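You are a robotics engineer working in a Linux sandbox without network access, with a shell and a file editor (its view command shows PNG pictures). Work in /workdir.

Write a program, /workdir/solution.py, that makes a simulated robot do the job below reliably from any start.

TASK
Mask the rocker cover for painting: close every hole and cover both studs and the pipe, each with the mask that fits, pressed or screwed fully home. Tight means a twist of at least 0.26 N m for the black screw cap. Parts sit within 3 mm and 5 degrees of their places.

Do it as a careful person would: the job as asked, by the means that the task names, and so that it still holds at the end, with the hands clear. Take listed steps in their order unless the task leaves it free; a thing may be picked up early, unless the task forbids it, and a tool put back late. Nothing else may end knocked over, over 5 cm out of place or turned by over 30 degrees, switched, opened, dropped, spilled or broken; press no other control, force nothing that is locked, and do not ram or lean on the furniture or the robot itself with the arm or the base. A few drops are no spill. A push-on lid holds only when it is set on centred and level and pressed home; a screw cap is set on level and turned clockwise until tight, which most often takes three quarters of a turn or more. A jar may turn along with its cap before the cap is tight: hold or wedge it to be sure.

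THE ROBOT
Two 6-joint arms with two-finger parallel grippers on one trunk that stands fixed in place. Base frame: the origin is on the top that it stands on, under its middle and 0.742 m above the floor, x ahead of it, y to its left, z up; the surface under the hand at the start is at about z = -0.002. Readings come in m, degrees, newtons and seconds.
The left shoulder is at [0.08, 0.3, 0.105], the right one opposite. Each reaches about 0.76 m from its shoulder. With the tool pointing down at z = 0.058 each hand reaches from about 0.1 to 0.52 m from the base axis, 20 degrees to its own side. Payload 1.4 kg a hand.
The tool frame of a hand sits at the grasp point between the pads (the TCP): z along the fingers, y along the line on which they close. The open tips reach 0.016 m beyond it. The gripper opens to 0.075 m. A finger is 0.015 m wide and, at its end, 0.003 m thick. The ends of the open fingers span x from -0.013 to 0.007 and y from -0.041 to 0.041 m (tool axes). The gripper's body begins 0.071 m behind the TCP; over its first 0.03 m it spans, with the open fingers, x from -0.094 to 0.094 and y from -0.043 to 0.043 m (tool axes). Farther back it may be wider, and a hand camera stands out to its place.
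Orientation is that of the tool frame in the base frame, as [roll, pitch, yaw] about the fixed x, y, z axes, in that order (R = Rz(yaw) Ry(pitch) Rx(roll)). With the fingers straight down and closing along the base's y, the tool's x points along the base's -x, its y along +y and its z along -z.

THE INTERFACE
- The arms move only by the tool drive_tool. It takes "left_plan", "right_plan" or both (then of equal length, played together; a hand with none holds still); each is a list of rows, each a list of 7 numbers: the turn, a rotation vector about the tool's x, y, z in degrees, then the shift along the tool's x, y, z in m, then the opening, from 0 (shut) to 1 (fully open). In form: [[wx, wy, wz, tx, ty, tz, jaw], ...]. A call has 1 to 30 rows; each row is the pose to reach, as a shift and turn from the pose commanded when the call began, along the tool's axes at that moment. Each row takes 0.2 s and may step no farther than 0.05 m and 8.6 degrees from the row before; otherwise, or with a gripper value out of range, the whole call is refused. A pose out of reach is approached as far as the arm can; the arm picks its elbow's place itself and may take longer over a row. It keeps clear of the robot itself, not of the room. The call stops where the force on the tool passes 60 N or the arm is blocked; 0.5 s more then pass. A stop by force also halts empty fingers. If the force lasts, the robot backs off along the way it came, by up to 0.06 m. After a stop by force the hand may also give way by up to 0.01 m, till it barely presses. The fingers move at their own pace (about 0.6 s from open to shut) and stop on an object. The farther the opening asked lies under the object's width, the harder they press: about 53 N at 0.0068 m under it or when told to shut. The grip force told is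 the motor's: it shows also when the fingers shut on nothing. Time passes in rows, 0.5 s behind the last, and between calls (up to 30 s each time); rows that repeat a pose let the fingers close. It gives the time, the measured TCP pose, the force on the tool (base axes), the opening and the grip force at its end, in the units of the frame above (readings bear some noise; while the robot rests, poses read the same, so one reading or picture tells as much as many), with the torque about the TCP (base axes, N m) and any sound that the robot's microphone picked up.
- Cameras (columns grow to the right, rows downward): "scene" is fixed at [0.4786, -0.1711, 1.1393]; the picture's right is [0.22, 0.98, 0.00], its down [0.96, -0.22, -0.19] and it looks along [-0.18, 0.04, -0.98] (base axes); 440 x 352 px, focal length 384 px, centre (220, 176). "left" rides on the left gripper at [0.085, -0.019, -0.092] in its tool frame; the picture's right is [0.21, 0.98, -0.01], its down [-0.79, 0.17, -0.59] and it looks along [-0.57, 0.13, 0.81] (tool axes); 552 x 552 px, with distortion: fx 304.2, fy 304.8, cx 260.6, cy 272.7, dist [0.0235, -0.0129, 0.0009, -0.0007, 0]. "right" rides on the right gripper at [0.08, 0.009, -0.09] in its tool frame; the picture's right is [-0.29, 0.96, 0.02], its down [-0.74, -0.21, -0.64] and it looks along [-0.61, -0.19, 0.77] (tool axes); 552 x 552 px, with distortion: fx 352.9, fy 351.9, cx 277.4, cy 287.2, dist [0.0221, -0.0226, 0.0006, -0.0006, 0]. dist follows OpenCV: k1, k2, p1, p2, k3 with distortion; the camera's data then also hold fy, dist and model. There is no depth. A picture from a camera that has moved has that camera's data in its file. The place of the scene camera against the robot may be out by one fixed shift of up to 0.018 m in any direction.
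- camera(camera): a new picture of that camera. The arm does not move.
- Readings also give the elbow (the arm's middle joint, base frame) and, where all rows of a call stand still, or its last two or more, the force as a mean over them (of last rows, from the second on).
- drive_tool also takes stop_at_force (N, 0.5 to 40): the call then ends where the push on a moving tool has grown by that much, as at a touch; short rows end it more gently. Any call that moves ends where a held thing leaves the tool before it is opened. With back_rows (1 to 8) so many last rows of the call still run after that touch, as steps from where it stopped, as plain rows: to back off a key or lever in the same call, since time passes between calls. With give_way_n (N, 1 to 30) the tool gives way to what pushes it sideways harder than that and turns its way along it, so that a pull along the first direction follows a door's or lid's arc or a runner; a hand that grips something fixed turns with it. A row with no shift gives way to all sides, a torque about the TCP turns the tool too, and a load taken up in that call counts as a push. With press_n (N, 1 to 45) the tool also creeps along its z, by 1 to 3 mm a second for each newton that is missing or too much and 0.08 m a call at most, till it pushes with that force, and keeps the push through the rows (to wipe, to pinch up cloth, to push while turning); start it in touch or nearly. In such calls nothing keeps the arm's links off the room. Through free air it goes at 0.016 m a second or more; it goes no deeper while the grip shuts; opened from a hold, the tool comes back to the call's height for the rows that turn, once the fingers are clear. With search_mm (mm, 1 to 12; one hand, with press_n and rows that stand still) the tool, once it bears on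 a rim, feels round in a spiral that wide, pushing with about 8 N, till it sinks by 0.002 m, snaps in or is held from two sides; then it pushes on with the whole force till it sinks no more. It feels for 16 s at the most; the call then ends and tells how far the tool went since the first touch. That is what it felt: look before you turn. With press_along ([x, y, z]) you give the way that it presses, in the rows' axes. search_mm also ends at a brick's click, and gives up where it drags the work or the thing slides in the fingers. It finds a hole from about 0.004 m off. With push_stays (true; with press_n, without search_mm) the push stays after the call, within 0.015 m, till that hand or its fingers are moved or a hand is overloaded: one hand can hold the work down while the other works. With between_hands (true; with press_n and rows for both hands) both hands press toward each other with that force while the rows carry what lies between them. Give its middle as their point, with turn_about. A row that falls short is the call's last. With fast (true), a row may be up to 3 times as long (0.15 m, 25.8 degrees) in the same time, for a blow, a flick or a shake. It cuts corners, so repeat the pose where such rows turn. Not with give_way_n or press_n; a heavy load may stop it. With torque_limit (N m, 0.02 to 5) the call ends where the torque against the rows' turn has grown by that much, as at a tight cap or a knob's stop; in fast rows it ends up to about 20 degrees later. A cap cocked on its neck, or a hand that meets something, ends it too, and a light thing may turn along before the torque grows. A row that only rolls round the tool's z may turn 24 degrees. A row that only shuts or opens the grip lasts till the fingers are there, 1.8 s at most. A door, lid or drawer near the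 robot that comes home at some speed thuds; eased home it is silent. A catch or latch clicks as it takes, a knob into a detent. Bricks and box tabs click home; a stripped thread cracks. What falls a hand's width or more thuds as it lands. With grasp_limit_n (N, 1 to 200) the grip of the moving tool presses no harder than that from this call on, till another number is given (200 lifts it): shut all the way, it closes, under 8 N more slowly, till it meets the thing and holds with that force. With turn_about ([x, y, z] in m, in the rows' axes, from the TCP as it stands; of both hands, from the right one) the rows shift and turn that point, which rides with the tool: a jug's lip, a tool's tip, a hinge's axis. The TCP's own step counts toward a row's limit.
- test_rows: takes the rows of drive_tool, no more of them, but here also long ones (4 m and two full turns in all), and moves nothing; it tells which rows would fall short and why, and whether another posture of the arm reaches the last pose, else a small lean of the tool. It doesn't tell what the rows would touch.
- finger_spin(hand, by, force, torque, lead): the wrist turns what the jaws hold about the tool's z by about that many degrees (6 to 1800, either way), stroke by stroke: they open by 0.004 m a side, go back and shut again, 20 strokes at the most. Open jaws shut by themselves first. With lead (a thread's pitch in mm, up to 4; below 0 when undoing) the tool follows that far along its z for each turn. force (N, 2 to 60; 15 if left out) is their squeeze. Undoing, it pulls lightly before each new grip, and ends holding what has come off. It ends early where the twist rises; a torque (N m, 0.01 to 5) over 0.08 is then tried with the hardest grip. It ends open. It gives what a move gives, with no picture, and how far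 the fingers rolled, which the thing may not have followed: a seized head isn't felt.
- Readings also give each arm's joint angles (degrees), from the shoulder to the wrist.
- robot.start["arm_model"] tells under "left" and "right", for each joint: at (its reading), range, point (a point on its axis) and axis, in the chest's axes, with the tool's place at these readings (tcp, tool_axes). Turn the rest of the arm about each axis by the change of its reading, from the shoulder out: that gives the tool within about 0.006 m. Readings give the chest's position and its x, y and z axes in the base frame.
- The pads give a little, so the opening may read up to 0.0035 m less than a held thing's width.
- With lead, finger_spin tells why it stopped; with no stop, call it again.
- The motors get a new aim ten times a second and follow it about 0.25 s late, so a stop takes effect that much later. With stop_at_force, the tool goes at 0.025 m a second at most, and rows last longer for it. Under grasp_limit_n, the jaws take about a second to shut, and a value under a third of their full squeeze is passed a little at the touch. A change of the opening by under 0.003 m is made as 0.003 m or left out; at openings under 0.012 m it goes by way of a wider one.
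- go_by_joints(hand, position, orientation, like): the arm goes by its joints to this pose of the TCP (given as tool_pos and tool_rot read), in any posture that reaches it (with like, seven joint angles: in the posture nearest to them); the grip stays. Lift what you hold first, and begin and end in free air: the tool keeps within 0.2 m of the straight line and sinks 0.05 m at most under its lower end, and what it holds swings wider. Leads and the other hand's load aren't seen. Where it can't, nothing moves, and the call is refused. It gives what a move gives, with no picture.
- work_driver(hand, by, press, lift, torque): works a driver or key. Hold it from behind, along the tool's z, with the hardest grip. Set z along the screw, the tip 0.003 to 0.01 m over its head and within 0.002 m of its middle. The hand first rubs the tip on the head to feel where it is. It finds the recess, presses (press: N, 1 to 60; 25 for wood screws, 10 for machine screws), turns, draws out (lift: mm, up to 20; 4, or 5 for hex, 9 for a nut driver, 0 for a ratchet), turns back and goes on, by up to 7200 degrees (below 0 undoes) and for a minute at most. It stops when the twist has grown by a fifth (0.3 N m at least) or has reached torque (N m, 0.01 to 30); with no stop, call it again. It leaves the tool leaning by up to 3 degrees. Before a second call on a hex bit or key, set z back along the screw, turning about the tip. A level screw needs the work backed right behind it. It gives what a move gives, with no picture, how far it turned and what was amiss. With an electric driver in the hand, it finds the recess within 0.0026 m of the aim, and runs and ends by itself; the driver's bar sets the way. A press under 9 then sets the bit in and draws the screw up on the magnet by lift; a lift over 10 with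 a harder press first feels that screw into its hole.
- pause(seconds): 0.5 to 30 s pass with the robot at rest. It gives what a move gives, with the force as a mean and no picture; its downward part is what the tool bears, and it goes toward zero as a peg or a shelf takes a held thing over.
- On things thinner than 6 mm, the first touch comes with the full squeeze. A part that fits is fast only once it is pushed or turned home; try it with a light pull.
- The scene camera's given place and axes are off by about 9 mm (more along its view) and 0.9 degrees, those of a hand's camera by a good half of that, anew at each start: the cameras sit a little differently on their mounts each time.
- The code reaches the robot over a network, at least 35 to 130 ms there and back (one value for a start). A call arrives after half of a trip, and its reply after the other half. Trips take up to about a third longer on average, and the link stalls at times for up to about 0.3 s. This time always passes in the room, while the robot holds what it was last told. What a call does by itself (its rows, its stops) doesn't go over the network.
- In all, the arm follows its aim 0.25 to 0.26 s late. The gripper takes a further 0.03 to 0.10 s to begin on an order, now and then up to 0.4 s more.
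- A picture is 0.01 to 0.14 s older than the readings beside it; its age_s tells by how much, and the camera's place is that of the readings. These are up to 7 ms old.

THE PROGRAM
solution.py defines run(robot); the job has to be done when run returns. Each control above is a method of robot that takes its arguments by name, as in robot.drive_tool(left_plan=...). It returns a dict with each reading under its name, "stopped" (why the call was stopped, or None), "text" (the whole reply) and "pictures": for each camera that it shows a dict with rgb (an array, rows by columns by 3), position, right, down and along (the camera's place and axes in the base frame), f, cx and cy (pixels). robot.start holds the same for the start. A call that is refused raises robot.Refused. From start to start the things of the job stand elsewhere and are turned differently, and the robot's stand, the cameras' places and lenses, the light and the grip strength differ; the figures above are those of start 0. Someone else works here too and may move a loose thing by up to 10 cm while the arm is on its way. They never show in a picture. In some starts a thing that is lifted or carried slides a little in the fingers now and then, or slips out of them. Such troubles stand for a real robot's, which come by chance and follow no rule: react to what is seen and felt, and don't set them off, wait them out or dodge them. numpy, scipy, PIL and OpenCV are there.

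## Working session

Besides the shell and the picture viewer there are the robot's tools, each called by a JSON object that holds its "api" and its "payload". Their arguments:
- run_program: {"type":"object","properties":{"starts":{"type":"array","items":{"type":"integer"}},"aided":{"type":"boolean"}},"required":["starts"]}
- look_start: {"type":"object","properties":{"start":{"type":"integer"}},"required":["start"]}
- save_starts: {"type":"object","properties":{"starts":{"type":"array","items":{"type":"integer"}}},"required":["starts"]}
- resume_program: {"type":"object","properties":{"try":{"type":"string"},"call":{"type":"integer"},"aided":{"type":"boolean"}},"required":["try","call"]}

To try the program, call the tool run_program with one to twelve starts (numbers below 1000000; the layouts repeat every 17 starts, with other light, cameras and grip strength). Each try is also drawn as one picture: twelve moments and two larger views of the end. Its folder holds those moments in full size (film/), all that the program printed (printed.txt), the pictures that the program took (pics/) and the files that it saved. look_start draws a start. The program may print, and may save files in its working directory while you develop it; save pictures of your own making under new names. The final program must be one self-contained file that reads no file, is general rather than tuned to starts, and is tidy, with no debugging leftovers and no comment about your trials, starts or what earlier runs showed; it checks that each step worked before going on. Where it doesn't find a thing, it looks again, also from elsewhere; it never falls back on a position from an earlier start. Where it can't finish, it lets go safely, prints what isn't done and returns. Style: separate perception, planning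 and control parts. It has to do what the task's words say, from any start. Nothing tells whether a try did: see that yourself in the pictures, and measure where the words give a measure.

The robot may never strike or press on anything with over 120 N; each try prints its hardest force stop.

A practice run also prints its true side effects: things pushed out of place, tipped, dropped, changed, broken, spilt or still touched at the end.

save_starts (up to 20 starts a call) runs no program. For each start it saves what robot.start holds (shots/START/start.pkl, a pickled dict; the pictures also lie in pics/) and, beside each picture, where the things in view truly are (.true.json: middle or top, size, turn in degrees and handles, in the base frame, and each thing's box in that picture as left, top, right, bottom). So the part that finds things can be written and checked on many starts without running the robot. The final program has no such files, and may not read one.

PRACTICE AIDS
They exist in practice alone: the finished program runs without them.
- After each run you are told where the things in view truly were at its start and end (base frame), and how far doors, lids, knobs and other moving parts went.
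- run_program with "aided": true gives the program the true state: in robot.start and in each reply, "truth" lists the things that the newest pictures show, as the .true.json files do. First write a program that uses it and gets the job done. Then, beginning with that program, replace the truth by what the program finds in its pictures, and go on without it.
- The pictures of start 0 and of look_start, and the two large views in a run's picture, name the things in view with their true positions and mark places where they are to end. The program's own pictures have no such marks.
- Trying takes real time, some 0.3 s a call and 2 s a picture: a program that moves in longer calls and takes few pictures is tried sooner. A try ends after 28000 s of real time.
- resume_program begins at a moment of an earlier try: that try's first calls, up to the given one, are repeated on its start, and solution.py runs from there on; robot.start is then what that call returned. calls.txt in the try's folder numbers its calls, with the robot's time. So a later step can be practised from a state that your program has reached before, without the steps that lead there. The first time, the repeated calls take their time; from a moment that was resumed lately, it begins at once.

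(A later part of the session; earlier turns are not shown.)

```bash
cd /workdir && cat src/20_views.py src/25_masks.py
```

```text
# ======================================================================================
# Perception: pictures, holes and calibration
# ======================================================================================

def reported_pose(picture):
    u, _, v = np.linalg.svd(np.c_[picture["right"], picture["down"], picture["along"]])
    pose = shift(*picture["position"])
    pose[:3, :3] = u @ v
    return pose


def sample(image, pixels):
    """Image values at a grid of pixel positions."""
    return cv2.remap(image, pixels.astype(np.float32), None, cv2.INTER_CUBIC, borderMode=cv2.BORDER_REPLICATE)


class View:
    """A picture with its lens and its camera's pose in the world."""

    def __init__(self, picture):
        self.rgb = np.ascontiguousarray(picture["rgb"], np.uint8)
        self.size = np.array(self.rgb.shape[1::-1])
        self.focal = np.array([picture["f"], picture.get("fy", picture["f"])], float)
        self.centre = np.array([picture["cx"], picture["cy"]]) - 0.5
        self.distortion = np.array(picture.get("dist", np.zeros(5)), float)
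        self.pose = reported_pose(picture)
        self.hidden = np.zeros(self.rgb.shape[:2], np.uint8)
        self.slack, self.doubt = 1.5 * MM, 3 * MM
        self.grey = np.array([0.05, 0.05, 9.0])

    @property
    def eye(self):
        return self.pose[:3, 3]

    def to_pixels(self, local):
        """Pixels of points given in the camera's frame."""
        depth = np.maximum(local[..., 2], 1e-3)
        x, y = local[..., 0] / depth, local[..., 1] / depth
        k1, k2, p1, p2, k3 = self.distortion
        r = np.minimum(x * x + y * y, 2.0)
        gain = 1 + r * (k1 + r * (k2 + r * k3)) + 2 * np.clip(p1 * y + p2 * x, -0.01, 0.01)
        return np.stack([x * gain + p2 * r, y * gain + p1 * r], -1) * self.focal + self.centre

    def project(self, points):
        return self.to_pixels((points - self.eye) @ self.pose[:3, :3])

    def to_local(self, pixels):
        """Lines of sight in the camera's frame, with a depth of one."""
        flat = (pixels - self.centre) / self.focal
        if flat.size:
            flat = cv2.undistortPoints(flat.reshape(-1, 1, 2), np.eye(3), self.distortion).reshape(pixels.shape)
        return np.concatenate([flat, np.ones(pixels.shape[:-1] + (1,))], -1)

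    def rays(self, pixels):
        return unit(self.to_local(pixels)) @ self.pose[:3, :3].T

    def on_level(self, pixels, height):
        """Where the pixels' lines of sight pass a height."""
        rays = self.rays(pixels)
        return self.eye + rays * ((height - self.eye[2]) / np.minimum(rays[..., 2], -1e-3))[..., None]

    def distances_from(self, point):
        """For each pixel, how far its line of sight passes from a point."""
        grid = np.stack(np.meshgrid(*(np.linspace(1.5, size - 2.5, size // 4) for size in self.size)), -1)
        coarse = norm(self.eye + self.rays(grid) * norm(point - self.eye) - point)
        return cv2.resize(coarse.astype(np.float32), tuple(self.size.tolist()))

    def hide(self, solids, border):
        """Mark the pixels behind these convex solids as telling nothing."""
        for solid in solids:
            hull = cv2.convexHull(np.clip(self.project(solid), -5000, 5000).round().astype(np.int32))
            cv2.fillConvexPoly(self.hidden, hull, 1)
            cv2.polylines(self.hidden, [hull], True, 1, 2 * border + 1)

    def shows(self, pixels, border=2):
        inside = ((pixels >= border) & (pixels <= self.size - 1 - border)).all(-1)
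        index = np.clip(pixels.round(), 0, self.size - 1).astype(int)
        return inside & (self.hidden[index[..., 1], index[..., 0]] == 0)


def ellipse_points(ellipse, count=32):
    """Points round an OpenCV ellipse and their outward normals."""
    centre, axes, angle = ellipse
    ring, rotation = circle(0.5, count), turn("z", angle * DEG)[:2, :2].T
    return ring * axes @ rotation + centre, unit(ring * axes[::-1] @ rotation)


def ellipse_misfit(ellipse, points):
    centre, axes, angle = ellipse
    local = (points - centre) @ turn("z", angle * DEG)[:2, :2] * 2 / axes
    return np.std((norm(local) - 1) * norm(local) / (norm(local * 2 / axes) + 1e-9))


def peak_places(values):
    """Place of each row's maximum, to a fraction of a step."""
    rows, best = np.arange(len(values)), np.clip(values.argmax(1), 1, values.shape[1] - 2)
    before, at, after = (values[rows, best + step] for step in (-1, 0, 1))
    return best + 0.5 * np.clip((before - after) / np.minimum(before - 2 * at + after, -1e-6), -2, 2)


def trace_rim(grey, ellipse):
    """Quality, ellipse and rim pixels of the dark hole near an ellipse; None if there is none."""
    steps = np.arange(-3, 3.1, 0.5)
    for _ in range(2):
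        points, normals = ellipse_points(ellipse)
        profiles = sample(grey, points[:, None] + normals[:, None] * steps[:, None])
        rise = profiles[:, 2:] - profiles[:, :-2]
        rim = points + normals * (steps[1] + 0.5 * peak_places(rise))[:, None]
        ellipse = cv2.fitEllipse(rim.astype(np.float32))
        if not ellipse[1][0] > 1.5:
            return None
    misfit = ellipse_misfit(ellipse, rim)
    inner, outer = np.median(sample(grey, np.array([0.4 * rim + 0.6 * rim.mean(0), rim + 2 * normals])), 1)
    if misfit < 0.25 + 0.004 * ellipse[1][1] and np.percentile(rise.max(1), 10) > 2 and inner < 0.6 * outer:
        return np.median(rise.max(1)) / (misfit + 0.15), ellipse, rim
    return None


def find_rims(view):
    """Rim pixels (holes x 32 x 2) of all that looks like a dark round hole."""
    grey = cv2.GaussianBlur(view.rgb.astype(np.float32).mean(2), (0, 0), 0.7)
    found = []
    for level in np.geomspace(12, 170, 11):
        for contour in cv2.findContours((grey < level).astype(np.uint8), cv2.RETR_LIST, cv2.CHAIN_APPROX_NONE)[0]:
            if 8 <= len(contour) <= 450 and cv2.contourArea(contour, True) <= 0:
                centre, (short, long), angle = ellipse = cv2.fitEllipse(contour)
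                if 1.5 < short and long < 3.5 * short and ellipse_misfit(ellipse, contour[:, 0]) < 0.3 + 0.03 * short:
                    found.append(trace_rim(grey, (centre, (short + 1, long + 1), angle)))
    kept = []
    for _, (centre, (short, _), _), rim in sorted(filter(None, found), key=lambda hole: -hole[0]):
        apart = all(norm(other.mean(0) - centre) > 0.4 * max(short, width) for width, other in kept)
        if apart and view.shows(rim).all():
            kept.append((short, rim))
    return np.array([rim for _, rim in kept]).reshape(-1, 32, 2)


def rims_on_levels(view, rims, holes):
    """Centres (rims x holes x 3) of the rims at each hole's height, and whether their sizes suit."""
    points = view.on_level(rims[:, None], holes[None, :, 2, None])
    middle = points.mean(2)
    flat = (points - middle[:, :, None])[..., :2]
    moments = np.swapaxes(flat, 2, 3) @ flat + 1e-12 * np.eye(2)
    offset = np.linalg.solve(moments, np.swapaxes(flat, 2, 3) @ (norm(flat) ** 2 / 2)[..., None])[..., 0]
    radii = norm(flat - offset[:, :, None])
    middle[..., :2] += offset
    pixel = norm(middle - view.eye) / view.focal[0]
    suits = np.abs(radii.mean(2) - holes[:, 3]) < 0.2 * holes[:, 3] + 0.3 * pixel
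    return middle, suits & (radii.std(2) < 0.1 * holes[:, 3] + 0.2 * pixel) & (pixel < 10 * MM)


def match_pattern(view, rims, holes, gate, stretch):
    """Placings of a hole pattern, best first: pose, and for each hole its rim's index or -1."""
    if len(rims) < 2:
        return []
    centres, suits = rims_on_levels(view, rims, holes)
    rim_of, hole_of = np.nonzero(suits)
    seen, model = centres[suits][:, :2] @ [1, 1j], holes[hole_of, :2] @ [1, 1j]
    placings = {}
    for a, b in itertools.combinations(range(len(seen)), 2):
        if abs(model[b] - model[a]) < 30 * MM:
            continue
        factor = (seen[b] - seen[a]) / (model[b] - model[a])
        if abs(abs(factor) - 1) > stretch:
            continue
        misses = np.abs(seen[a] + factor * (model - model[a]) - seen) / gate
        near = misses < 1
        yaw = np.angle(np.vdot(model[near] - model[near].mean(), seen[near]))
        origin = seen[near].mean() - np.exp(1j * yaw) * model[near].mean()
        pairing = np.full(len(holes), -1)
        pairing[hole_of[near]] = rim_of[near]
        score = np.sum(1 - 0.5 * misses[near] ** 2)
        if score > placings.get(tuple(pairing), [0])[0]:
            placings[tuple(pairing)] = score, shift(origin.real, origin.imag) @ turn("z", yaw), pairing
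    return [placing[1:] for placing in sorted(placings.values(), key=lambda placing: -placing[0])]


def minimise(residuals, start, rounds):
    """Gauss-Newton with soft outlier weights; `residuals` takes a batch of parameter vectors."""
    values, probes = np.array(start, float), 1e-4 * np.eye(len(start) + 1, len(start), -1)
    for _ in range(rounds):
        batch = residuals(values + probes)
        weights = (1 + (batch[0] / 3) ** 2) ** -0.25
        slopes = (batch[1:] - batch[0]) / 1e-4 * weights
        values -= np.linalg.solve(slopes @ slopes.T, slopes @ (batch[0] * weights))
    return values


def hole_misses(cameras, points, sights):
    """Differences between the holes as predicted and as seen, on the plane at unit depth."""
    local = (points - cameras[..., None, :3, 3]) @ cameras[..., :3, :3]
    misses = np.nan_to_num(local[..., :2] / local[..., 2:] - sights)
    return misses.reshape(misses.shape[:-2] + (-1,))


def sight_holes(view, rims, holes, pairing, spread):
    """Correct the view's pose, known to `spread`, by the holes (in the world) that it shows.

    Returns their lines of sight, with NaN for the holes that are not seen."""
    given, rows = view.pose, np.arange(len(holes))
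    correction = np.zeros(6)
    for gate in (4.0, 2.0, 1.5):
        centres = rims_on_levels(view, rims, holes)[0][pairing, rows]
        local = apply(inverse(view.pose), centres)
        sights = np.where(pairing[:, None] < 0, np.nan, local[:, :2] / local[:, 2:])

        def residuals(batch):
            misses = hole_misses(given @ to_pose(batch * spread), holes[:, :3], sights)
            return np.c_[misses * view.focal[0] / PIXEL_NOISE, batch]

        correction = minimise(residuals, correction, 4)
        view.pose = given @ to_pose(correction * spread)
        centres, suits = rims_on_levels(view, rims, holes)
        misses = np.where(suits, norm(view.project(centres) - view.project(holes[:, :3])), np.inf)
        pairing = np.where(misses.min(0) < gate, misses.argmin(0), -1)
    return np.where(pairing[:, None] < 0, np.nan, sights)


def pose_spread(millimetres, degrees):
    return np.repeat([millimetres * MM, degrees * DEG], 3)


PIXEL_NOISE = 0.3


class ArmModel:
    """Where tool and camera truly are at given joint readings.

    The errors, in units of their spread, are those of the root's pose, the joints' zeros,
    their sag under gravity, their backlash and the camera's mount."""

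    USUAL = np.r_[np.zeros(12), np.array([0, 0.05, 0.3, 0.6, 0.6, 0]) * DEG, np.zeros(12)]
    SPREAD = np.r_[np.full(3, 15 * MM), np.array([0.7, 1, 2]) * DEG, np.array([0.5, 1, 1, 3, 2, 2.5]) * DEG,
                   np.array([1, 0.05, 0.2, 0.5, 0.5, 1]) * DEG, np.full(6, 0.15 * DEG), pose_spread(5, 0.8)]

    def __init__(self, root, mount):
        self.root, self.given_mount = root, mount
        self.errors = np.zeros(len(self.SPREAD))

    def split(self, errors):
        values = self.USUAL + self.SPREAD * (self.errors if errors is None else errors)
        return np.split(values, 5, -1)

    def base(self, errors=None):
        return self.root @ to_pose(self.split(errors)[0])

    def mount(self, errors=None):
        return self.given_mount @ to_pose(self.split(errors)[4])

    def true_joints(self, q, lead=0.0, errors=None):
        """`lead` is how far the commanded angles lie beyond the readings."""
        _, zeros, sag, backlash, _ = self.split(errors)
        return q + zeros + sag * gravity_torques(q) + backlash * np.tanh(lead / 0.003)

    def tool(self, q, lead=0.0, errors=None):
        return self.base(errors) @ forward(self.true_joints(q, lead, errors))

    def joints(self, tool, lead=0.0):
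        """Joint readings at which the tool truly has these poses."""
        q = true = solve_joints(inverse(self.base()) @ tool)
        for _ in range(3):
            q = q + true - self.true_joints(q, lead)
        return q


class Calibration:
    """Fits both arms' errors, and the size of the things, to all views of the cover's holes."""

    VIEW_SPREAD = pose_spread(0.3, 0.08)
    SCALE_SPREAD = 0.03

    def __init__(self, models, cover, scale):
        self.models, self.cover, self.scale = models, cover, scale
        self.records = {hand: [] for hand in models}
        self.fingertips = {}

    @property
    def holes(self):
        return np.c_[apply(self.cover, COVER_HOLES[:, :3] * self.scale), COVER_HOLES[:, 3] * self.scale]

    def add_view(self, hand, q, lead, view, sights):
        twists = np.r_[np.zeros((1, 6)), np.diag(self.VIEW_SPREAD)]
        misses = hole_misses(view.pose @ to_pose(twists), self.holes[:, :3], sights)
        slopes = misses[1:] - misses[0]
        covariance = slopes.T @ slopes + np.eye(sights.size) * (PIXEL_NOISE / view.focal[0]) ** 2
        self.records[hand].append((q, lead, sights, inverse(np.linalg.cholesky(covariance))))

    def arm_residuals(self, hand, errors, scales):
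        model, parts = self.models[hand], [errors]
        if self.records[hand]:
            q, lead, sights, whiten = map(np.array, zip(*self.records[hand]))
            cameras = model.tool(q, lead, errors[:, None]) @ model.mount(errors[:, None])
            points = apply(self.cover, COVER_HOLES[:, :3] * scales[:, None, None, None])
            parts.append((whiten @ hole_misses(cameras, points, sights)[..., None]).reshape(len(errors), -1))
        if hand in self.fingertips:
            parts.append(hole_misses(model.mount(errors), *self.fingertips[hand]) / 0.003)
        return np.hstack(parts)

    def fit_all(self):
        def residuals(batch):
            scales = self.scale + self.SCALE_SPREAD * batch[:, 0]
            arms = zip(HANDS, np.split(batch[:, 1:], 2, 1))
            return np.hstack([batch[:, :1]] + [self.arm_residuals(hand, errors, scales) for hand, errors in arms])

        values = minimise(residuals, np.concatenate([[0]] + [self.models[hand].errors for hand in HANDS]), 8)
        self.scale += self.SCALE_SPREAD * values[0]
        for hand, errors in zip(HANDS, np.split(values[1:], 2)):
            self.models[hand].errors = errors

    def fit_arm(self, hand):
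        model = self.models[hand]
        model.errors = minimise(lambda batch: self.arm_residuals(hand, batch, np.array([self.scale])), model.errors, 3)


def find_fingertips(views, expected):
    """Pixels of the two fingertips, from views in which only the background differs."""
    grey = np.percentile([view.rgb.mean(2) / np.median(view.rgb[:150].mean(2)) for view in views], 60, axis=0)
< truncated lines 317-416 >
..._inner] for values in (points, pixels, normals, is_outer)]


class Patch:
    """What one view shows of a mask that lies within `reach` of a point.

    Its likeness is 1 where the mask's colour shows, and 0.5 where shade or sheen may hide it."""

    def __init__(self, view, kind, point, reach):
        self.view, self.slack = view, view.slack
        self.pixel_size = norm(point - view.eye) / view.focal[0]
        self.colours = cv2.GaussianBlur(np.sqrt(view.rgb + np.float32(10)), (0, 0), 0.7)
        shown, away, values = view.hidden == 0, view.distances_from(point), colour_values(view)
        near, weights = shown & (away < 1.2 * kind.radius + reach), np.exp(-(away / (kind.radius + reach)) ** 2)
        strength = tint(values, kind.colour, view.grey)
        core = np.argsort(np.where(near, -strength * weights, np.inf), axis=None)[:1 + int(0.2 * kind.area / self.pixel_size ** 2)]
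        if kind.colour != "black":
            hue = unit(np.median(values.reshape(-1, 3)[core, :2], 0))
            strength -= 1.5 * np.maximum(np.abs(values[..., :2] @ [-hue[1], hue[0]]) - 0.15, 0) * (strength > 0) * np.minimum(2 * strength, 1)
        outer = np.median(strength[near]) if near.any() else 0.0
        contrast = strength.ravel()[core].mean() - outer
        level = max(outer + 0.5 * contrast, 0.0)
        self.blob = main_blob(near & (strength > level), weights, 4.5 * MM / self.pixel_size)
        for _ in range(3):
            gap = cv2.distanceTransform((~self.blob).astype(np.uint8), cv2.DIST_L2, 3)
            around = shown & (gap > 3) & (gap < 12) & (strength < level)
            if around.any():
                outer = np.percentile(strength[around], 70)
                contrast = np.percentile(strength[self.blob], 80) - outer
                level = outer + 0.4 * contrast
                self.blob = main_blob(near & (strength > level), weights, 4.5 * MM / self.pixel_size)
        contrast = max(contrast, 0.05)
        is_faint = ramp(strength, max(outer + 0.15 * contrast, min(level, 0.0)), 0.15 * contrast)
        is_dark = 1 - ramp(self.colours.max(2), 7.0, 1.0)
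        self.likeness = np.maximum(ramp(strength, level, 0.5 * contrast), 0.5 * np.maximum(is_faint, is_dark)).astype(np.float32)
        self.pixels = np.argwhere(self.blob)[:, ::-1].astype(float)

    def profiles(self, pixels, normals, reach):
        """Steps along the normals, and at each the change of colour and the fall in likeness."""
        steps = np.arange(-reach - 2, reach + 2.1, 0.5)
        lines = pixels[:, None] + normals[:, None] * steps[:, None]
        colours, likeness = sample(self.colours, lines), np.clip(sample(self.likeness, lines), 0, 1)
        shown = self.view.shows(lines)
        counts = shown[:, :-8] & shown[:, 8:] & (np.maximum(likeness[:, :-8], likeness[:, 8:]) > 0.25)
        return steps[4:-4], norm(colours[:, 5:-3] - colours[:, 3:-5]) * counts, (likeness[:, :-8] - likeness[:, 8:]) * counts

    def crossings(self, pixels, normals, is_outer, reach):
        """Where the mask's edges cross these normals, and how sure each crossing is."""
        steps, change, fall = self.profiles(pixels, normals, reach)
        outer = np.clip(fall / 0.45, 0, 1) ** 2 * (1 - 0.5 * (steps / reach) ** 2)
        inner = (np.abs(fall) < 0.7) * np.exp(-0.5 * (steps / min(reach / 2, 2.5)) ** 2)
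        merit = change * np.where(is_outer[:, None], outer, inner)
        best = np.arange(len(merit)), merit.argmax(1)
        peak = change * (np.abs(steps - steps[best[1], None]) <= 1)
        places = np.where(is_outer, peak_places(merit), peak_places(peak))
        sharpness = ramp(change[best] - np.percentile(change, 30, axis=1), 0.3, 0.4) * inner[best]
        sureness = np.where(is_outer, np.clip(2 * fall[best] - 0.4, 0, 1), 0.7 * sharpness * (reach < 7))
        return pixels + normals * (steps[0] + 0.5 * places)[:, None], sureness * self.view.shows(pixels)

    def drawn(self, solids, pose, offset):
        canvas = np.zeros_like(self.view.hidden)
        for solid in solids:
            corners = np.clip(self.view.project(apply(pose, solid)) + offset, -5000, 5000)
            cv2.fillConvexPoly(canvas, cv2.convexHull((8 * corners).round().astype(np.int32)), 1, shift=3)
        return (canvas > 0) & (self.view.hidden == 0)

    def agreement(self, shape, pose, offset):
        """How well the shape at this pose overlaps with what is seen, and how well its edges show."""
        drawn = self.drawn(shape.solids, pose, offset)
        missed = self.blob & ~drawn & ~self.drawn(shape.unsure, pose, offset)
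        likeness = self.likeness[drawn]
        overlap = min(np.sum(likeness > 0.3), 2.5 * np.sum(likeness > 0.6)) / max(np.sum(drawn | missed), 1)
        _, pixels, normals, _ = shape.edges(self.view, pose)
        if not len(pixels):
            return 0.0, 0.0
        steps, change, _ = self.profiles(pixels + offset, normals, 3)
        peak = change[:, np.abs(steps) <= 1].max(1)
        support = (peak - change.min(1)) / (change.max(1) + 0.25) - 0.35
        return overlap, np.sum(support * self.view.shows(pixels + offset)) * EDGE_STEP / np.sqrt(len(self.pixels) + 100)


@dataclass
class Fit:
    pose: np.ndarray
    overlap: float
    merit: float


def fit_pose(shape, patches, pose, prior):
    """Fit the shape's edges to the patches. `prior` gives further residuals for a batch of poses.

    Each view may be out sideways by its slack, and its outline may lie a little in or out."""
    centre = shift(*np.vstack(shape.solids).mean(0))
    offsets, stride = np.zeros((len(patches), 3)), pose_spread(4, 15)
    for reach in (12, 10, 8, 6, 4, 3, 3, 3):
        pairs = []
        for patch, offset in zip(patches, offsets):
            points, pixels, normals, is_outer = shape.edges(patch.view, pose)
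            if len(points) < 5:
                return Fit(pose, 0.0, 0.0)
            pairs.append((points, normals, is_outer, *patch.crossings(pixels + offset[:2], normals, is_outer, reach)))

        def moved(batch):
            return pose @ centre @ to_pose(batch[..., :6] * stride) @ inverse(centre)

        def residuals(batch):
            poses, shifted = moved(batch), offsets + batch[:, 6:].reshape(len(batch), -1, 3)
            parts = [batch[:, :6], prior(poses)]
            for n, (patch, (points, normals, is_outer, edges, sureness)) in enumerate(zip(patches, pairs)):
                misses = ((patch.view.project(apply(poses, points)) + shifted[:, n, None, :2] - edges) * normals).sum(2)
                misses += shifted[:, n, 2:] * is_outer
                parts.append(misses * sureness / EDGE_NOISE / np.sqrt(1 + (3 * misses[0] / reach) ** 2))
                parts.append(shifted[:, n] * patch.pixel_size / [patch.slack, patch.slack, EDGE_BIAS])
            return np.hstack(parts)

        step = minimise(residuals, np.zeros(6 + offsets.size), 2)
        pose, offsets = moved(step), offsets + step[6:].reshape(-1, 3)
    overlap, support = np.mean([patch.agreement(shape, pose, offset[:2]) for patch, offset in zip(patches, offsets)], 0)
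    return Fit(pose, overlap, overlap + EDGE_WEIGHT * support)


EDGE_STEP = 2.0
EDGE_WEIGHT = 0.15
EDGE_NOISE = 1.5
EDGE_BIAS = 0.25 * MM


def attitudes(is_round):
    step = 8 if is_round else 15
    tilts = [(azimuth, tilt) for tilt in np.linspace(0, np.pi, 1 + 180 // step)
             for azimuth in np.linspace(0, 2 * np.pi, 1 + int(359 / step * np.sin(tilt)), endpoint=False)]
    azimuth, tilt = np.transpose(tilts)[..., None]
    spins = np.arange(0, 360, 360 if is_round else 20) * DEG
    return (turn("z", azimuth) @ turn("y", tilt) @ turn("z", spins - azimuth)).reshape(-1, 4, 4)


def likely_poses(shape, is_round, turns, patches, floor, count=6):
    """Unlike poses on a floor, among these turns, in which the shape's outline suits the patches best."""
    ring, misfit = circle(1, 16), np.zeros(len(turns))
    heights = floor - (turns[:, 2, :3] @ np.vstack(shape.solids).T).min(1)
    for patch in patches:
        contour = np.vstack(cv2.findContours(patch.blob.astype(np.uint8), cv2.RETR_EXTERNAL, cv2.CHAIN_APPROX_NONE)[0])
        rays = patch.view.rays(contour[:, 0].astype(float))
        sight = unit(rays.mean(0))
        axes = np.linalg.svd(sight[None])[2][1:]
        distance = (floor + 12 * MM - patch.view.eye[2]) / min(sight[2], -0.1)
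        seen = (rays @ axes.T @ ring.T * distance + patch.pixel_size / 2).astype(np.float32)
        directions = (ring @ axes @ turns[:, :3, :3]).astype(np.float32)
        extents = np.array([(directions @ solid.T.astype(np.float32)).max(2) for solid in shape.solids])
        offsets = (seen.max(0) - extents.max(0)) @ ring * 2 / len(ring)
        extents += offsets @ ring.T
        gaps = (seen[::1 + len(seen) // 40] - extents[:, :, None]).max(3).min(0)
        misfit += np.minimum(np.abs(gaps), 2.5 * MM).mean(1) + np.abs(seen.max(0) - extents.max(0)).mean(1)
    lines = sight * distance + offsets @ axes
    poses = shift(*(patch.view.eye + lines * ((heights - patch.view.eye[2]) / lines[:, 2])[:, None]).T) @ turns
    chosen = [poses[np.argmin(misfit - turns[:, 2, 2])]]
    for _ in range(count - 1):
        alike = angle_between(turns[:, :3, 2], chosen[-1][:3, 2]) < 20 * DEG
        misfit[alike & (is_round | (angle_between(turns[:, :3, 0], chosen[-1][:3, 0]) < 45 * DEG))] = np.inf
        chosen.append(poses[misfit.argmin()])
    return chosen


def shape_of(kind, is_sunk=False, squash=np.eye(4)):
    """A mask's shape: a plug may be sunk in a hole, and a cap is hollow and may be squashed."""
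    if kind.plug:
        return Shape(kind.head, kind.plug) if is_sunk else Shape(kind.solids)
    bore = np.c_[circle(BORE * kind.width / 2, 24), np.zeros(24)]
    return Shape([apply(squash, solid) for solid in kind.head], lines=[apply(squash, bore)])


BORE = 0.63


def end_merit(kind, patch, pose):
    """Whether the end of a cap that faces the camera is hollow or flat as it should be."""
    facing = unit(patch.view.eye - (pose @ shift(*kind.middle))[:3, 3]) @ pose[:3, 2]
    if kind.plug or abs(facing) < 0.3:
        return 0.0
    rings = [np.c_[circle(share * kind.width, 16), np.full(16, kind.height * (facing > 0))] for share in (0.1, 0.38)]
    inner, outer = np.median(sample(patch.colours, patch.view.project(apply(pose, np.array(rings)))).max(2), 1)
    return -np.sign(facing) * np.clip(0.95 - inner / outer, -0.03, 0.2)


def fit_resting(kind, patches, floor, is_sunk=False):
    """Fit a mask that rests on a surface at this height, or with its head on the rim of a hole in it."""
    shape, patch = shape_of(kind, is_sunk), patches[-1]
    points = np.vstack(shape.solids)
    centre = shift(z=(points[:, 2].min() + kind.height) / 2)

    def fit_from(pose):
        fit = fit_pose(shape, patches, pose, lambda poses: (apply(poses, points)[..., 2:].min(1) - floor) / (2.5 * MM))
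        fit.merit += sum(end_merit(kind, each, fit.pose) for each in patches) + 0.02 * (fit.pose[2, 2] > 0.8)
        fit.merit -= is_sunk * (0.05 + (fit.pose[2, 2] < 0.6))
        return fit

    turns = attitudes(kind.is_round)
    turns = turns[turns[:, 2, 2] > 0.6] if is_sunk else turns
    fits = [fit_from(pose) for pose in likely_poses(shape, kind.is_round, turns, patches, floor, 4 if is_sunk else 6)]
    for flip, is_mirrored in () if is_sunk else ((0, True), (np.pi, False), (np.pi, True)):
        pose = best_of(fits).pose @ centre @ turn("x", flip)
        if is_mirrored:
            sight = unit(pose[:3, 3] - patch.view.eye)
            pose[:3, :3] = (np.eye(3) - 2 * np.outer(sight, sight)) @ pose[:3, :3] * [1, -1, 1]
        fits.append(fit_from(pose @ inverse(centre)))
    trace("merits", np.array([(100 * fit.merit, np.arccos(fit.pose[2, 2]) / DEG) for fit in fits]).astype(int)) if VERBOSE else 0  # DEV
    return best_of(fits)


def best_of(fits):
    return max(fits, key=lambda fit: fit.merit)


def near_to(expected, frame, spread):
    """Prior that keeps a pose near the expected one; `spread` is in the axes of `frame`."""
    return lambda poses: to_twist(inverse(frame) @ poses @ inverse(expected) @ frame) / spread


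def held_shape(kind, held, opening, is_sunk=False):
    share = min((opening + 1.5 * MM) / kind.width, 1)
    return shape_of(kind, is_sunk, inverse(held) @ np.diag([1, share, 1, 1]) @ held)


def fit_held(kind, view, tool, held, opening, is_pushed=False):
    """Fit a mask that was last known to sit at `held` in the tool frame.

    It seldom turns in the fingers, so a fit that has it turned must be clearly the better."""
    shape, pad, expected = held_shape(kind, held, opening, is_pushed), tool @ shift(*PAD_MIDDLE), tool @ held
    patch = Patch(view, kind, apply(expected, kind.middle[None])[0], 6 * MM)
    fits = [fit_pose(shape, [patch], expected, near_to(expected, pad, PUSHED if is_pushed else GRIPPED))]
    for angle in np.array([0, -18, 18] + [-36, 36, -60, 60] * int(fits[0].merit < 1.25)) * DEG:
        slipped = turned_about(expected, pad[:3, 3], pad[:3, 1] * angle)
        fits.append(fit_pose(shape, [patch], slipped, near_to(slipped, pad, SLIPPED)))
        fits[-1].merit -= 0.05 + 0.1 * angle_between(fits[-1].pose[:3, 2], expected[:3, 2])
    fit = best_of(fits)
    trace("merits", np.array([(100 * fit.merit, np.arccos(fit.pose[2, 2]) / DEG) for fit in fits]).astype(int)) if VERBOSE else 0  # DEV
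    trace("held", kind, shape, fit, [patch], near_to(expected, pad, pose_spread(1, 1))(fit.pose))  # DEV
    return fit


# How far a mask may have moved in the fingers, along and about the tool's axes.
GRIPPED = pose_spread(1, 1) * [1.2, 0.7, 1.2, 2, 2.5, 2]
PUSHED = pose_spread(1, 1) * [0.4, 0.4, 4, 1, 1.5, 1]
SLIPPED = pose_spread(1, 1) * [4, 0.7, 4, 2, 6, 2]


def fit_seated(kind, view, home):
    """Fit a mask that sits in its seat, whether it is down or not."""
    shape = shape_of(kind, True)
    patch = Patch(view, kind, apply(home, np.vstack(kind.head)).mean(0) + 4 * MM * UP, 8 * MM)
    mouth, spread = home @ shift(z=kind.depth), pose_spread(1, 1) * [0.3, 0.3, 8, 4, 4, 3]
    starts = [shift(z=share * kind.depth) @ home for share in (0.0, 0.5)]
    fit = best_of([fit_pose(shape, [patch], start, near_to(home, mouth, spread)) for start in starts])
    if fit.overlap < 0.9 and not kind.is_screwed:
        for axis in circle(25 * DEG, 6):
            cocked = turned_about(starts[1], mouth[:3, 3], np.r_[axis, 0])
            other = fit_pose(shape, [patch], cocked, near_to(cocked, mouth, 2 * spread))
            fit = best_of([fit, replace(other, merit=other.merit - 0.08)])
    trace("seated", kind, shape, fit, [patch], (fit.pose - home)[:3, 3] / MM)  # DEV
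    return fit


def nearest_alike(kind, pose, reference):
    """The pose that looks the same as this one and is turned least against the reference."""
    spins = [0] if kind.is_keyed else np.arange(0, 360, 1 if kind.is_round else 180)
    poses = pose @ turn("z", np.array(spins) * DEG)
    return poses[(poses[:, :3, :3] * reference[:3, :3]).sum((1, 2)).argmax()]
```

```bash
cd /workdir && sed -n 312,330p src/20_views.py; sed -n 1,92p src/25_masks.py; cat src/27_bench.py
```

```text
def find_fingertips(views, expected):
    """Pixels of the two fingertips, from views in which only the background differs."""
    grey = np.percentile([view.rgb.mean(2) / np.median(view.rgb[:150].mean(2)) for view in views], 60, axis=0)
    dark = cv2.GaussianBlur(grey, (0, 0), 0.7) < 0.68
    labels = cv2.connectedComponents(dark.astype(np.uint8))[1]
    pixels = np.argwhere(dark & (np.bincount(labels.ravel())[labels] > 3000))[:, ::-1].astype(float)
    tips = []
    for tip, behind in expected:
        near = pixels[norm(pixels - tip) < 70]
        if len(near) < 50:
            return None
        reach = near @ unit(tip - behind)
        tips.append(near[reach > reach.max() - 1.5].mean(0))
    return np.array(tips)


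# ======================================================================================
# Perception: the masks
# ======================================================================================

def colour_values(view):
    """Redness, yellowness and brightness of each pixel; shade hardly changes the first two."""
    logs = np.log(cv2.GaussianBlur(view.rgb.astype(np.float32), (0, 0), 0.8) + 25)
    return np.dstack([logs[..., 0] - logs[..., 1], logs[..., 1] - logs[..., 2], logs[..., 1]])


def tint(values, colour, grey):
    """How far colours lie inside (positive) or outside those of a mask; `grey` is the cover's."""
    red, yellow, light = np.moveaxis(values, -1, 0)
    if colour == "yellow":
        return np.minimum(yellow - 0.5 * red - 0.4, 4 * (0.35 - np.abs(red - 0.13)))
    if colour == "warm":
        return red - 0.42
    if colour == "green":
        return np.minimum(0.2 * yellow - red - 0.13, 2 * yellow - 0.1)
    if colour == "blue":
        return np.minimum(-red - yellow - 0.4, -3 * yellow - 0.3)
    warmth = red + yellow - float(grey[0] + grey[1])
    return np.minimum(0.25 - 2 * np.abs(warmth + 0.03), float(grey[2]) - light - 0.3)


def disc(diameter):
    return cv2.getStructuringElement(cv2.MORPH_ELLIPSE, (int(diameter) | 1,) * 2)


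def main_blob(marked, weights, gap):
    """The group of marked pixels that weighs most; parts less than `gap` apart belong together."""
    marked = cv2.morphologyEx(marked.astype(np.uint8), cv2.MORPH_OPEN, np.ones((3, 3)))
    labels = cv2.connectedComponents(cv2.dilate(marked, disc(gap)))[1] * marked
    return labels == 1 + np.bincount(labels.ravel(), weights.ravel(), 2)[1:].argmax()


def ramp(values, middle, width):
    return np.clip(0.5 + (values - middle) / width, 0, 1)


class Shape:
    """Convex solids as a camera sees them. The `unsure` ones may be hidden in a hole."""

    def __init__(self, solids, unsure=(), lines=()):
        self.solids, self.unsure = list(solids), list(unsure)
        self.planes, segments = [], [np.stack([line, np.roll(line, 1, 0)], 1) for line in lines]
        for solid in self.solids:
            hull = ConvexHull(solid)
            normals = hull.equations[:, :3]
            self.planes.append(np.unique(hull.equations.round(6), axis=0))
            is_sharp = angle_between(normals[:, None], normals[hull.neighbors]) > 25 * DEG
            face, corner = np.nonzero(is_sharp & (hull.neighbors > np.arange(len(normals))[:, None]))
            segments.append(solid[hull.simplices[face[:, None], (corner[:, None] + [1, 2]) % 3]])
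        self.creases = np.vstack(segments)

    def is_visible(self, points, eye):
        visible = np.ones(len(points), bool)
        for planes in self.planes:
            outside, slope = points @ planes[:, :3].T + planes[:, 3] + 0.1 * MM, (eye - points) @ planes[:, :3].T
            crossing = -outside / (slope + 1e-12)
            visible &= np.where(slope < 0, crossing, 0).max(1) > np.where(slope < 0, 1, crossing).min(1)
        return visible

    def edges(self, view, pose):
        """Points on the visible edges, their pixels and normals, and which are on the outline."""
        hulls, segments = [], []
        for solid in self.solids + self.unsure:
            pixels = view.project(apply(pose, solid))
            order = cv2.convexHull(pixels.astype(np.float32), returnPoints=False)[:, 0]
            hulls.append((pixels[order], unit(pixels[np.roll(order, -1)] - pixels[order])[:, ::-1] * [1, -1]))
            segments.append(solid[np.c_[order, np.roll(order, -1)]])
        segments[len(self.solids):] = [self.creases]
        owners = np.repeat([*range(len(self.solids)), -1], [len(group) for group in segments])
        segments = np.vstack(segments)
        spans = np.diff(view.project(apply(pose, segments)), axis=1)[:, 0]
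        run = np.r_[0, np.cumsum(norm(spans) + 1e-6)]
        places = np.arange(0, run[-1] - 0.1, max(EDGE_STEP, run[-1] / 1500))
        index, share = np.divmod(np.interp(places, run, np.arange(len(run))), 1)
        index = index.astype(int)
        points = segments[index, 0] + share[:, None] * (segments[index, 1] - segments[index, 0])
        pixels, normals, owners = view.project(apply(pose, points)), unit(spans[index])[:, ::-1] * [1, -1], owners[index]
        beyond = np.array([((pixels[:, None] - corners) * sides).sum(2).max(1) for corners, sides in hulls])
        is_own = owners == np.arange(len(hulls))[:, None]
        is_outer = (is_own | (beyond > 1)).all(0) & (owners >= 0)
        is_inner = (beyond < -1).any(0) & (is_own | (np.abs(beyond) > 0.5)).all(0)
        is_inner[is_inner] = self.is_visible(points[is_inner], apply(inverse(pose), view.eye[None]))
        return [values[is_outer | is_inner] for values in (points, pixels, normals, is_outer)]


class Patch:
    """What one view shows of a mask that lies within `reach` of a point.

# ======================================================================================
# Perception: what is where on the bench
# ======================================================================================

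@dataclass(eq=False)
class Seat:
    kind: Kind
    mouth: np.ndarray
    spin: float = 0.0
    is_taken: bool = False
    is_fast: bool = False
    seen: np.ndarray = None
    failures: int = 0

    @property
    def height(self):
        """How far above home its mask stood when last seen."""
        return self.seen[2, 3] - self.home[2, 3]

    @property
    def tilt(self):
        return angle_between(self.seen[:3, 2], UP)

    @property
    def home(self):
        return self.mouth @ shift(z=-self.kind.depth) @ turn("z", self.spin)

    @property
    def point(self):
        return self.mouth[:3, 3]

    @property
    def head(self):
        """Middle of what shows of the mask when it is home."""
        return apply(self.home, np.vstack(self.kind.head)).mean(0)


@dataclass(eq=False)
class Mask:
    """A loose mask, or something of its colour."""
    kind: Kind
    point: np.ndarray
    floor: float
    doubt: float
    oddness: float
    pose: np.ndarray = None
    patches: list = field(default_factory=list)
    failures: int = 0

    def set_pose(self, pose):
        self.pose, self.point, self.doubt = pose, (pose @ shift(*self.kind.middle))[:3, 3], 1 * MM

    @property
    def block(self):
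        if self.pose is None:
            return column(self.point, 0.8 * self.kind.radius + self.doubt / 2, self.floor + self.kind.height)
        points = apply(self.pose, self.kind.points)
        return column(self.point, norm((points - self.point)[:, :2]).max(), points[:, 2].max())


# Bounds of the oddness of what may be a mask.
LIKELY, UNLIKELY = 1.0, 3.0


class Bench:
    """The cover with its seats, the boards and the loose masks."""

    CELL = 2.5 * MM
    GRID = np.stack(np.meshgrid(np.arange(-0.1, 0.78, CELL), np.arange(-0.85, 0.85, CELL), 12 * MM), -1)[:, :, 0]

    def __init__(self, cover, scale, bases):
        self.cover, self.scale = cover, scale
        self.kinds = [kind.scaled(scale) for kind in KINDS]
        self.seats = [Seat(kind, self.on_cover(*mouth)) for kind, mouths in zip(self.kinds, SEATS) for mouth in mouths]
        self.stand = stand_blocks(bases)
        self.boards, self.masks = [], []

    def open_seats(self, kind, without=()):
        """The empty seats of a kind on which no other mask lies."""
        strays = [mask for mask in self.masks if mask.pose is not None and mask.oddness < LIKELY and mask not in without]
        return [seat for seat in self.seats if seat.kind is kind and not seat.is_taken
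                and all(norm((mask.point - seat.point)[:2]) > 20 * MM for mask in strays)]

    def unseat(self, seat):
        """From now on, count the mask in this seat as a loose one."""
        seat.is_taken = seat.is_fast = False
        mask = Mask(seat.kind, seat.head, apply(seat.seen, np.vstack(seat.kind.head))[:, 2].min(), 0.0, -0.5)
        mask.set_pose(seat.seen)
        self.masks.append(mask)

    def on_cover(self, x=0, y=0, z=0):
        return self.cover @ shift(*np.array([x, y, z]) * MM * self.scale)

    def sized_block(self, pose, *sizes):
        return block(pose, *np.array(sizes) * MM * self.scale)

    @property
    def surfaces(self):
        """Blocks on which a mask can rest."""
        return ([self.sized_block(self.cover, 221, 102, 7), self.sized_block(self.cover, 184, 78, 53, 15)]
                + [self.sized_block(pose, 76, 86, 22) for pose, _ in self.boards] + self.stand[:2])

    def blocks(self, without=()):
        """All obstacles but the arms and the given masks and seats."""
        blocks = self.surfaces + self.stand[2:] + [self.sized_block(self.cover, 197, 93, 16)]
        blocks += [self.sized_block(self.on_cover(x, y), 30, 18, 22) for x in (-176, 176) for y in (-83, 83)]
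        for seat in self.seats:
            if seat not in without:
                radius = norm(seat.kind.points[:, :2]).max()
                top = seat.home[2, 3] + seat.kind.height + 2 * MM if seat.is_taken else seat.point[2]
                blocks.append(column(seat.point, radius + 1 * MM, top))
        return blocks + [mask.block for mask in self.masks if mask not in without and mask.oddness < LIKELY]

    def floor_under(self, point, margin=0.0):
        beside = block_distances(self.surfaces, point)[0]
        return np.max(np.array(self.surfaces)[:, 6], where=beside < margin, initial=0.0)

    def cover_grey(self, view):
        """Colour values of the cover's top in this view, or None if too little of it shows."""
        spots = MM * self.scale * np.array(list(itertools.product(range(-165, 166, 10), range(-55, 56, 10), [52])))
        pixels = view.project(apply(self.cover, spots))
        pixels = pixels[view.shows(pixels)]
        return np.median(sample(colour_values(view), pixels[None])[0], 0) if len(pixels) > 12 else None

    def note_boards(self, view, rims):
        holes = BOARD_HOLES * self.scale
        beside = block_distances(self.surfaces[1:2], view.on_level(rims.mean(1), 55 * MM))[0][:, 0]
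        rims, used = rims[beside > 10 * MM], set()
        for pose, pairing in match_pattern(view, rims, holes, 4 * MM, 0.06):
            found = set(pairing[pairing >= 0])
            if len(found) >= 3 and holes[pairing >= 0, 3].sum() > 24 * MM and not found & used:
                used |= found
                doubt = norm(pose[:3, 3] - view.eye) / len(found)
                same = [board for board in self.boards if norm((board[0] - pose)[:3, 3]) < 0.13]
                if all(doubt < other or norm((place - pose)[:3, 3]) > 20 * MM + 2 * view.doubt for place, other in same):
                    self.boards = [board for board in self.boards if norm((board[0] - pose)[:3, 3]) >= 0.13] + [(pose, doubt)]

    def spots(self, view):
        """Each spot that stands out in a mask's colour: the colour, its cells, its contrast, and
        how much of its surround is hidden."""
        pixels = view.project(self.GRID)
        shown = view.shows(pixels) & (unit(view.eye - self.GRID)[..., 2] > 0.4)
        values = sample(colour_values(view), pixels)
        for colour in dict.fromkeys(kind.colour for kind in self.kinds if shown.any()):
            strength = tint(values, colour, view.grey)
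            signal = (4.5 - values[..., 2]) / 2 if colour == "black" else strength
            levels = np.clip(128 + 80 * np.where(shown, signal, np.median(signal[shown])), 0, 255).astype(np.uint8)
            rise = cv2.subtract(levels, cv2.medianBlur(levels, 41)) * (cv2.dilate(strength, disc(11)) > 0)
            marked = (rise > np.maximum(0.4 * cv2.dilate(rise, disc(15)), 8)).astype(np.uint8)
            marked = cv2.morphologyEx(marked, cv2.MORPH_OPEN, disc(9) if colour == "black" else np.ones((2, 2)))
            _, labels, boxes, _ = cv2.connectedComponentsWithStats(marked)
            for label, (x, y, width, height, _) in list(enumerate(boxes))[1:]:
                box = np.s_[max(y - 5, 0):y + height + 5, max(x - 5, 0):x + width + 5]
                spot = labels[box] == label
                ring = np.abs(cv2.distanceTransform((~spot).astype(np.uint8), cv2.DIST_L2, 3) - 3.5) < 1.5
                redness = np.median(values[box][spot, 0]) - view.grey[0]
                if shown[box][ring].any() and (colour != "yellow" or 0.04 < redness < 0.34):
                    contrast = np.percentile(signal[box][spot], 80) - np.percentile(signal[box][ring & shown[box]], 75)
                    yield colour, self.GRID[box][spot], contrast, 1 - shown[box][ring].mean()

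    def lookalikes(self, colour):
        """Places where something else than a loose mask has this colour."""
        places = [seat.head for seat in self.seats if seat.is_taken]
        if colour == "black":
            patterns = [(self.cover, COVER_HOLES[:6])] + [(pose, BOARD_HOLES) for pose, _ in self.boards]
            return places + [hole for pose, holes in patterns for hole in apply(pose, holes[:, :3] * self.scale)]
        return places + [self.on_cover(*brass)[:3, 3] for brass in BRASS if colour == "yellow"]

    def sightings(self, view):
        """The loose masks that a view shows; a spot counts for the colour that is plainest in it."""
        taken = []
        for colour, cells, contrast, hidden in sorted(self.spots(view), key=lambda spot: -len(spot[1]) * spot[2]):
            middle, is_black = cells.mean(0), colour == "black"
            ray = unit(middle - view.eye)
            for floor in sorted({surface[6] for surface in self.surfaces} | {0.0}, reverse=True):
                point = view.eye + ray * (floor + 12 * MM - view.eye[2]) / ray[2]
                if self.floor_under(point, 3 * MM) >= floor:
                    break
            distance = norm(point - view.eye)
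            shrink = distance / norm(middle - view.eye)
            area = len(cells) * -ray[2] * (shrink * self.CELL) ** 2 * (1.3 if is_black else 1.0)
            kind = min((kind for kind in self.kinds if kind.colour == colour), key=lambda kind: abs(np.log(area / kind.area)))
            extent = shrink * norm(np.cross(cells - middle, ray)).max() / kind.radius
            oddness = abs(np.log(area / kind.area)) + max(3 - 10 * contrast, 0) + 2 * max(extent - 1.15, 0) + 2 * hidden
            if is_black and not in_sight(self.surfaces[:2] + self.stand, view.eye[None], middle + 25 * MM * ray, 0.0)[0]:
                oddness += 1.2
            if oddness < UNLIKELY and all(norm(np.cross(place - view.eye, ray)) > 14 * MM for place in taken + self.lookalikes(colour)):
                taken.append(point)
                doubt = view.doubt + (0.006 * distance + 7 * MM * norm(ray[:2])) / -ray[2] + 20 * MM * hidden
                yield Mask(kind, point, floor, doubt, oddness)

    def note_masks(self, view):
        """Bring the list of loose masks up to date."""
        unseen = list(self.masks)
        for new in list(self.sightings(view)):
            alike = [mask for mask in unseen if mask.kind.colour == new.kind.colour]
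            old = min(alike, key=lambda mask: norm(mask.point - new.point), default=None)
            if old is None or norm(old.point - new.point) > 12 * MM + old.doubt + new.doubt:
                self.masks.append(new)
                continue
            unseen.remove(old)
            if new.doubt < old.doubt:
                old.point, old.floor, old.doubt = new.point, new.floor, new.doubt
            if new.oddness < old.oddness and old.pose is None:
                old.kind, old.oddness = new.kind, new.oddness
        for mask in unseen:
            way = view.eye - mask.point
            ring = view.project(mask.point + np.c_[circle(12 * MM + mask.doubt, 8), np.zeros(8)])
            if norm(way) < 0.4 and unit(way)[2] > 0.6 and view.shows(ring).all():
                if in_sight(self.surfaces + self.stand, view.eye[None], mask.point, 5 * MM):
                    self.masks.remove(mask)

    def refit(self, mask, view):
        """Fit a mask's kind and pose to this view and to the last one of it; returns the overlap."""
        if mask not in self.masks:
            self.masks.append(mask)
        kinds = [kind for kind in self.kinds if kind.colour == mask.kind.colour]
        patch = Patch(view, max(kinds, key=lambda kind: kind.radius), mask.point, 10 * MM + mask.doubt)
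        if len(patch.pixels) * patch.pixel_size ** 2 < 0.25 * min(kind.area for kind in kinds):
            return 0.0
        for earlier in mask.patches:
            earlier.slack = 1.5 * MM
        patch.slack = 0.2 * MM
        mask.patches = mask.patches[-1:] + [patch]
        fits = []
        floors = [mask.floor] + [self.floor_under(mask.point, margin) for margin in (-15 * MM, 15 * MM)]
        for floor in dict.fromkeys(floors + [0.0, BOARD_HOLES[0, 2] * self.scale]):
            if floor in floors or all(fit.overlap < 0.88 for fit, _, _ in fits):
                fits += [(fit_resting(kind, mask.patches, floor), kind, floor) for kind in kinds]
                fits += [(fit_resting(kind, mask.patches, floor, True), kind, floor) for kind in kinds if kind.plug and floor > 15 * MM]
        for fit, kind, floor in fits:
            point = apply(fit.pose, kind.middle[None])[0]
            fit.merit += 0.1 * any(floor == self.floor_under(point, margin) for margin in (-6 * MM, 6 * MM))
        fit, mask.kind, mask.floor = max(fits, key=lambda entry: entry[0].merit)
        mask.set_pose(fit.pose)
        trace("examine", mask.kind, shape_of(mask.kind), fit, mask.patches, mask.floor / MM)  # DEV
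        self.masks = [each for each in self.masks if each is mask or norm(each.point - mask.point) > 12 * MM + 0.5 * each.doubt]
        return fit.overlap
```

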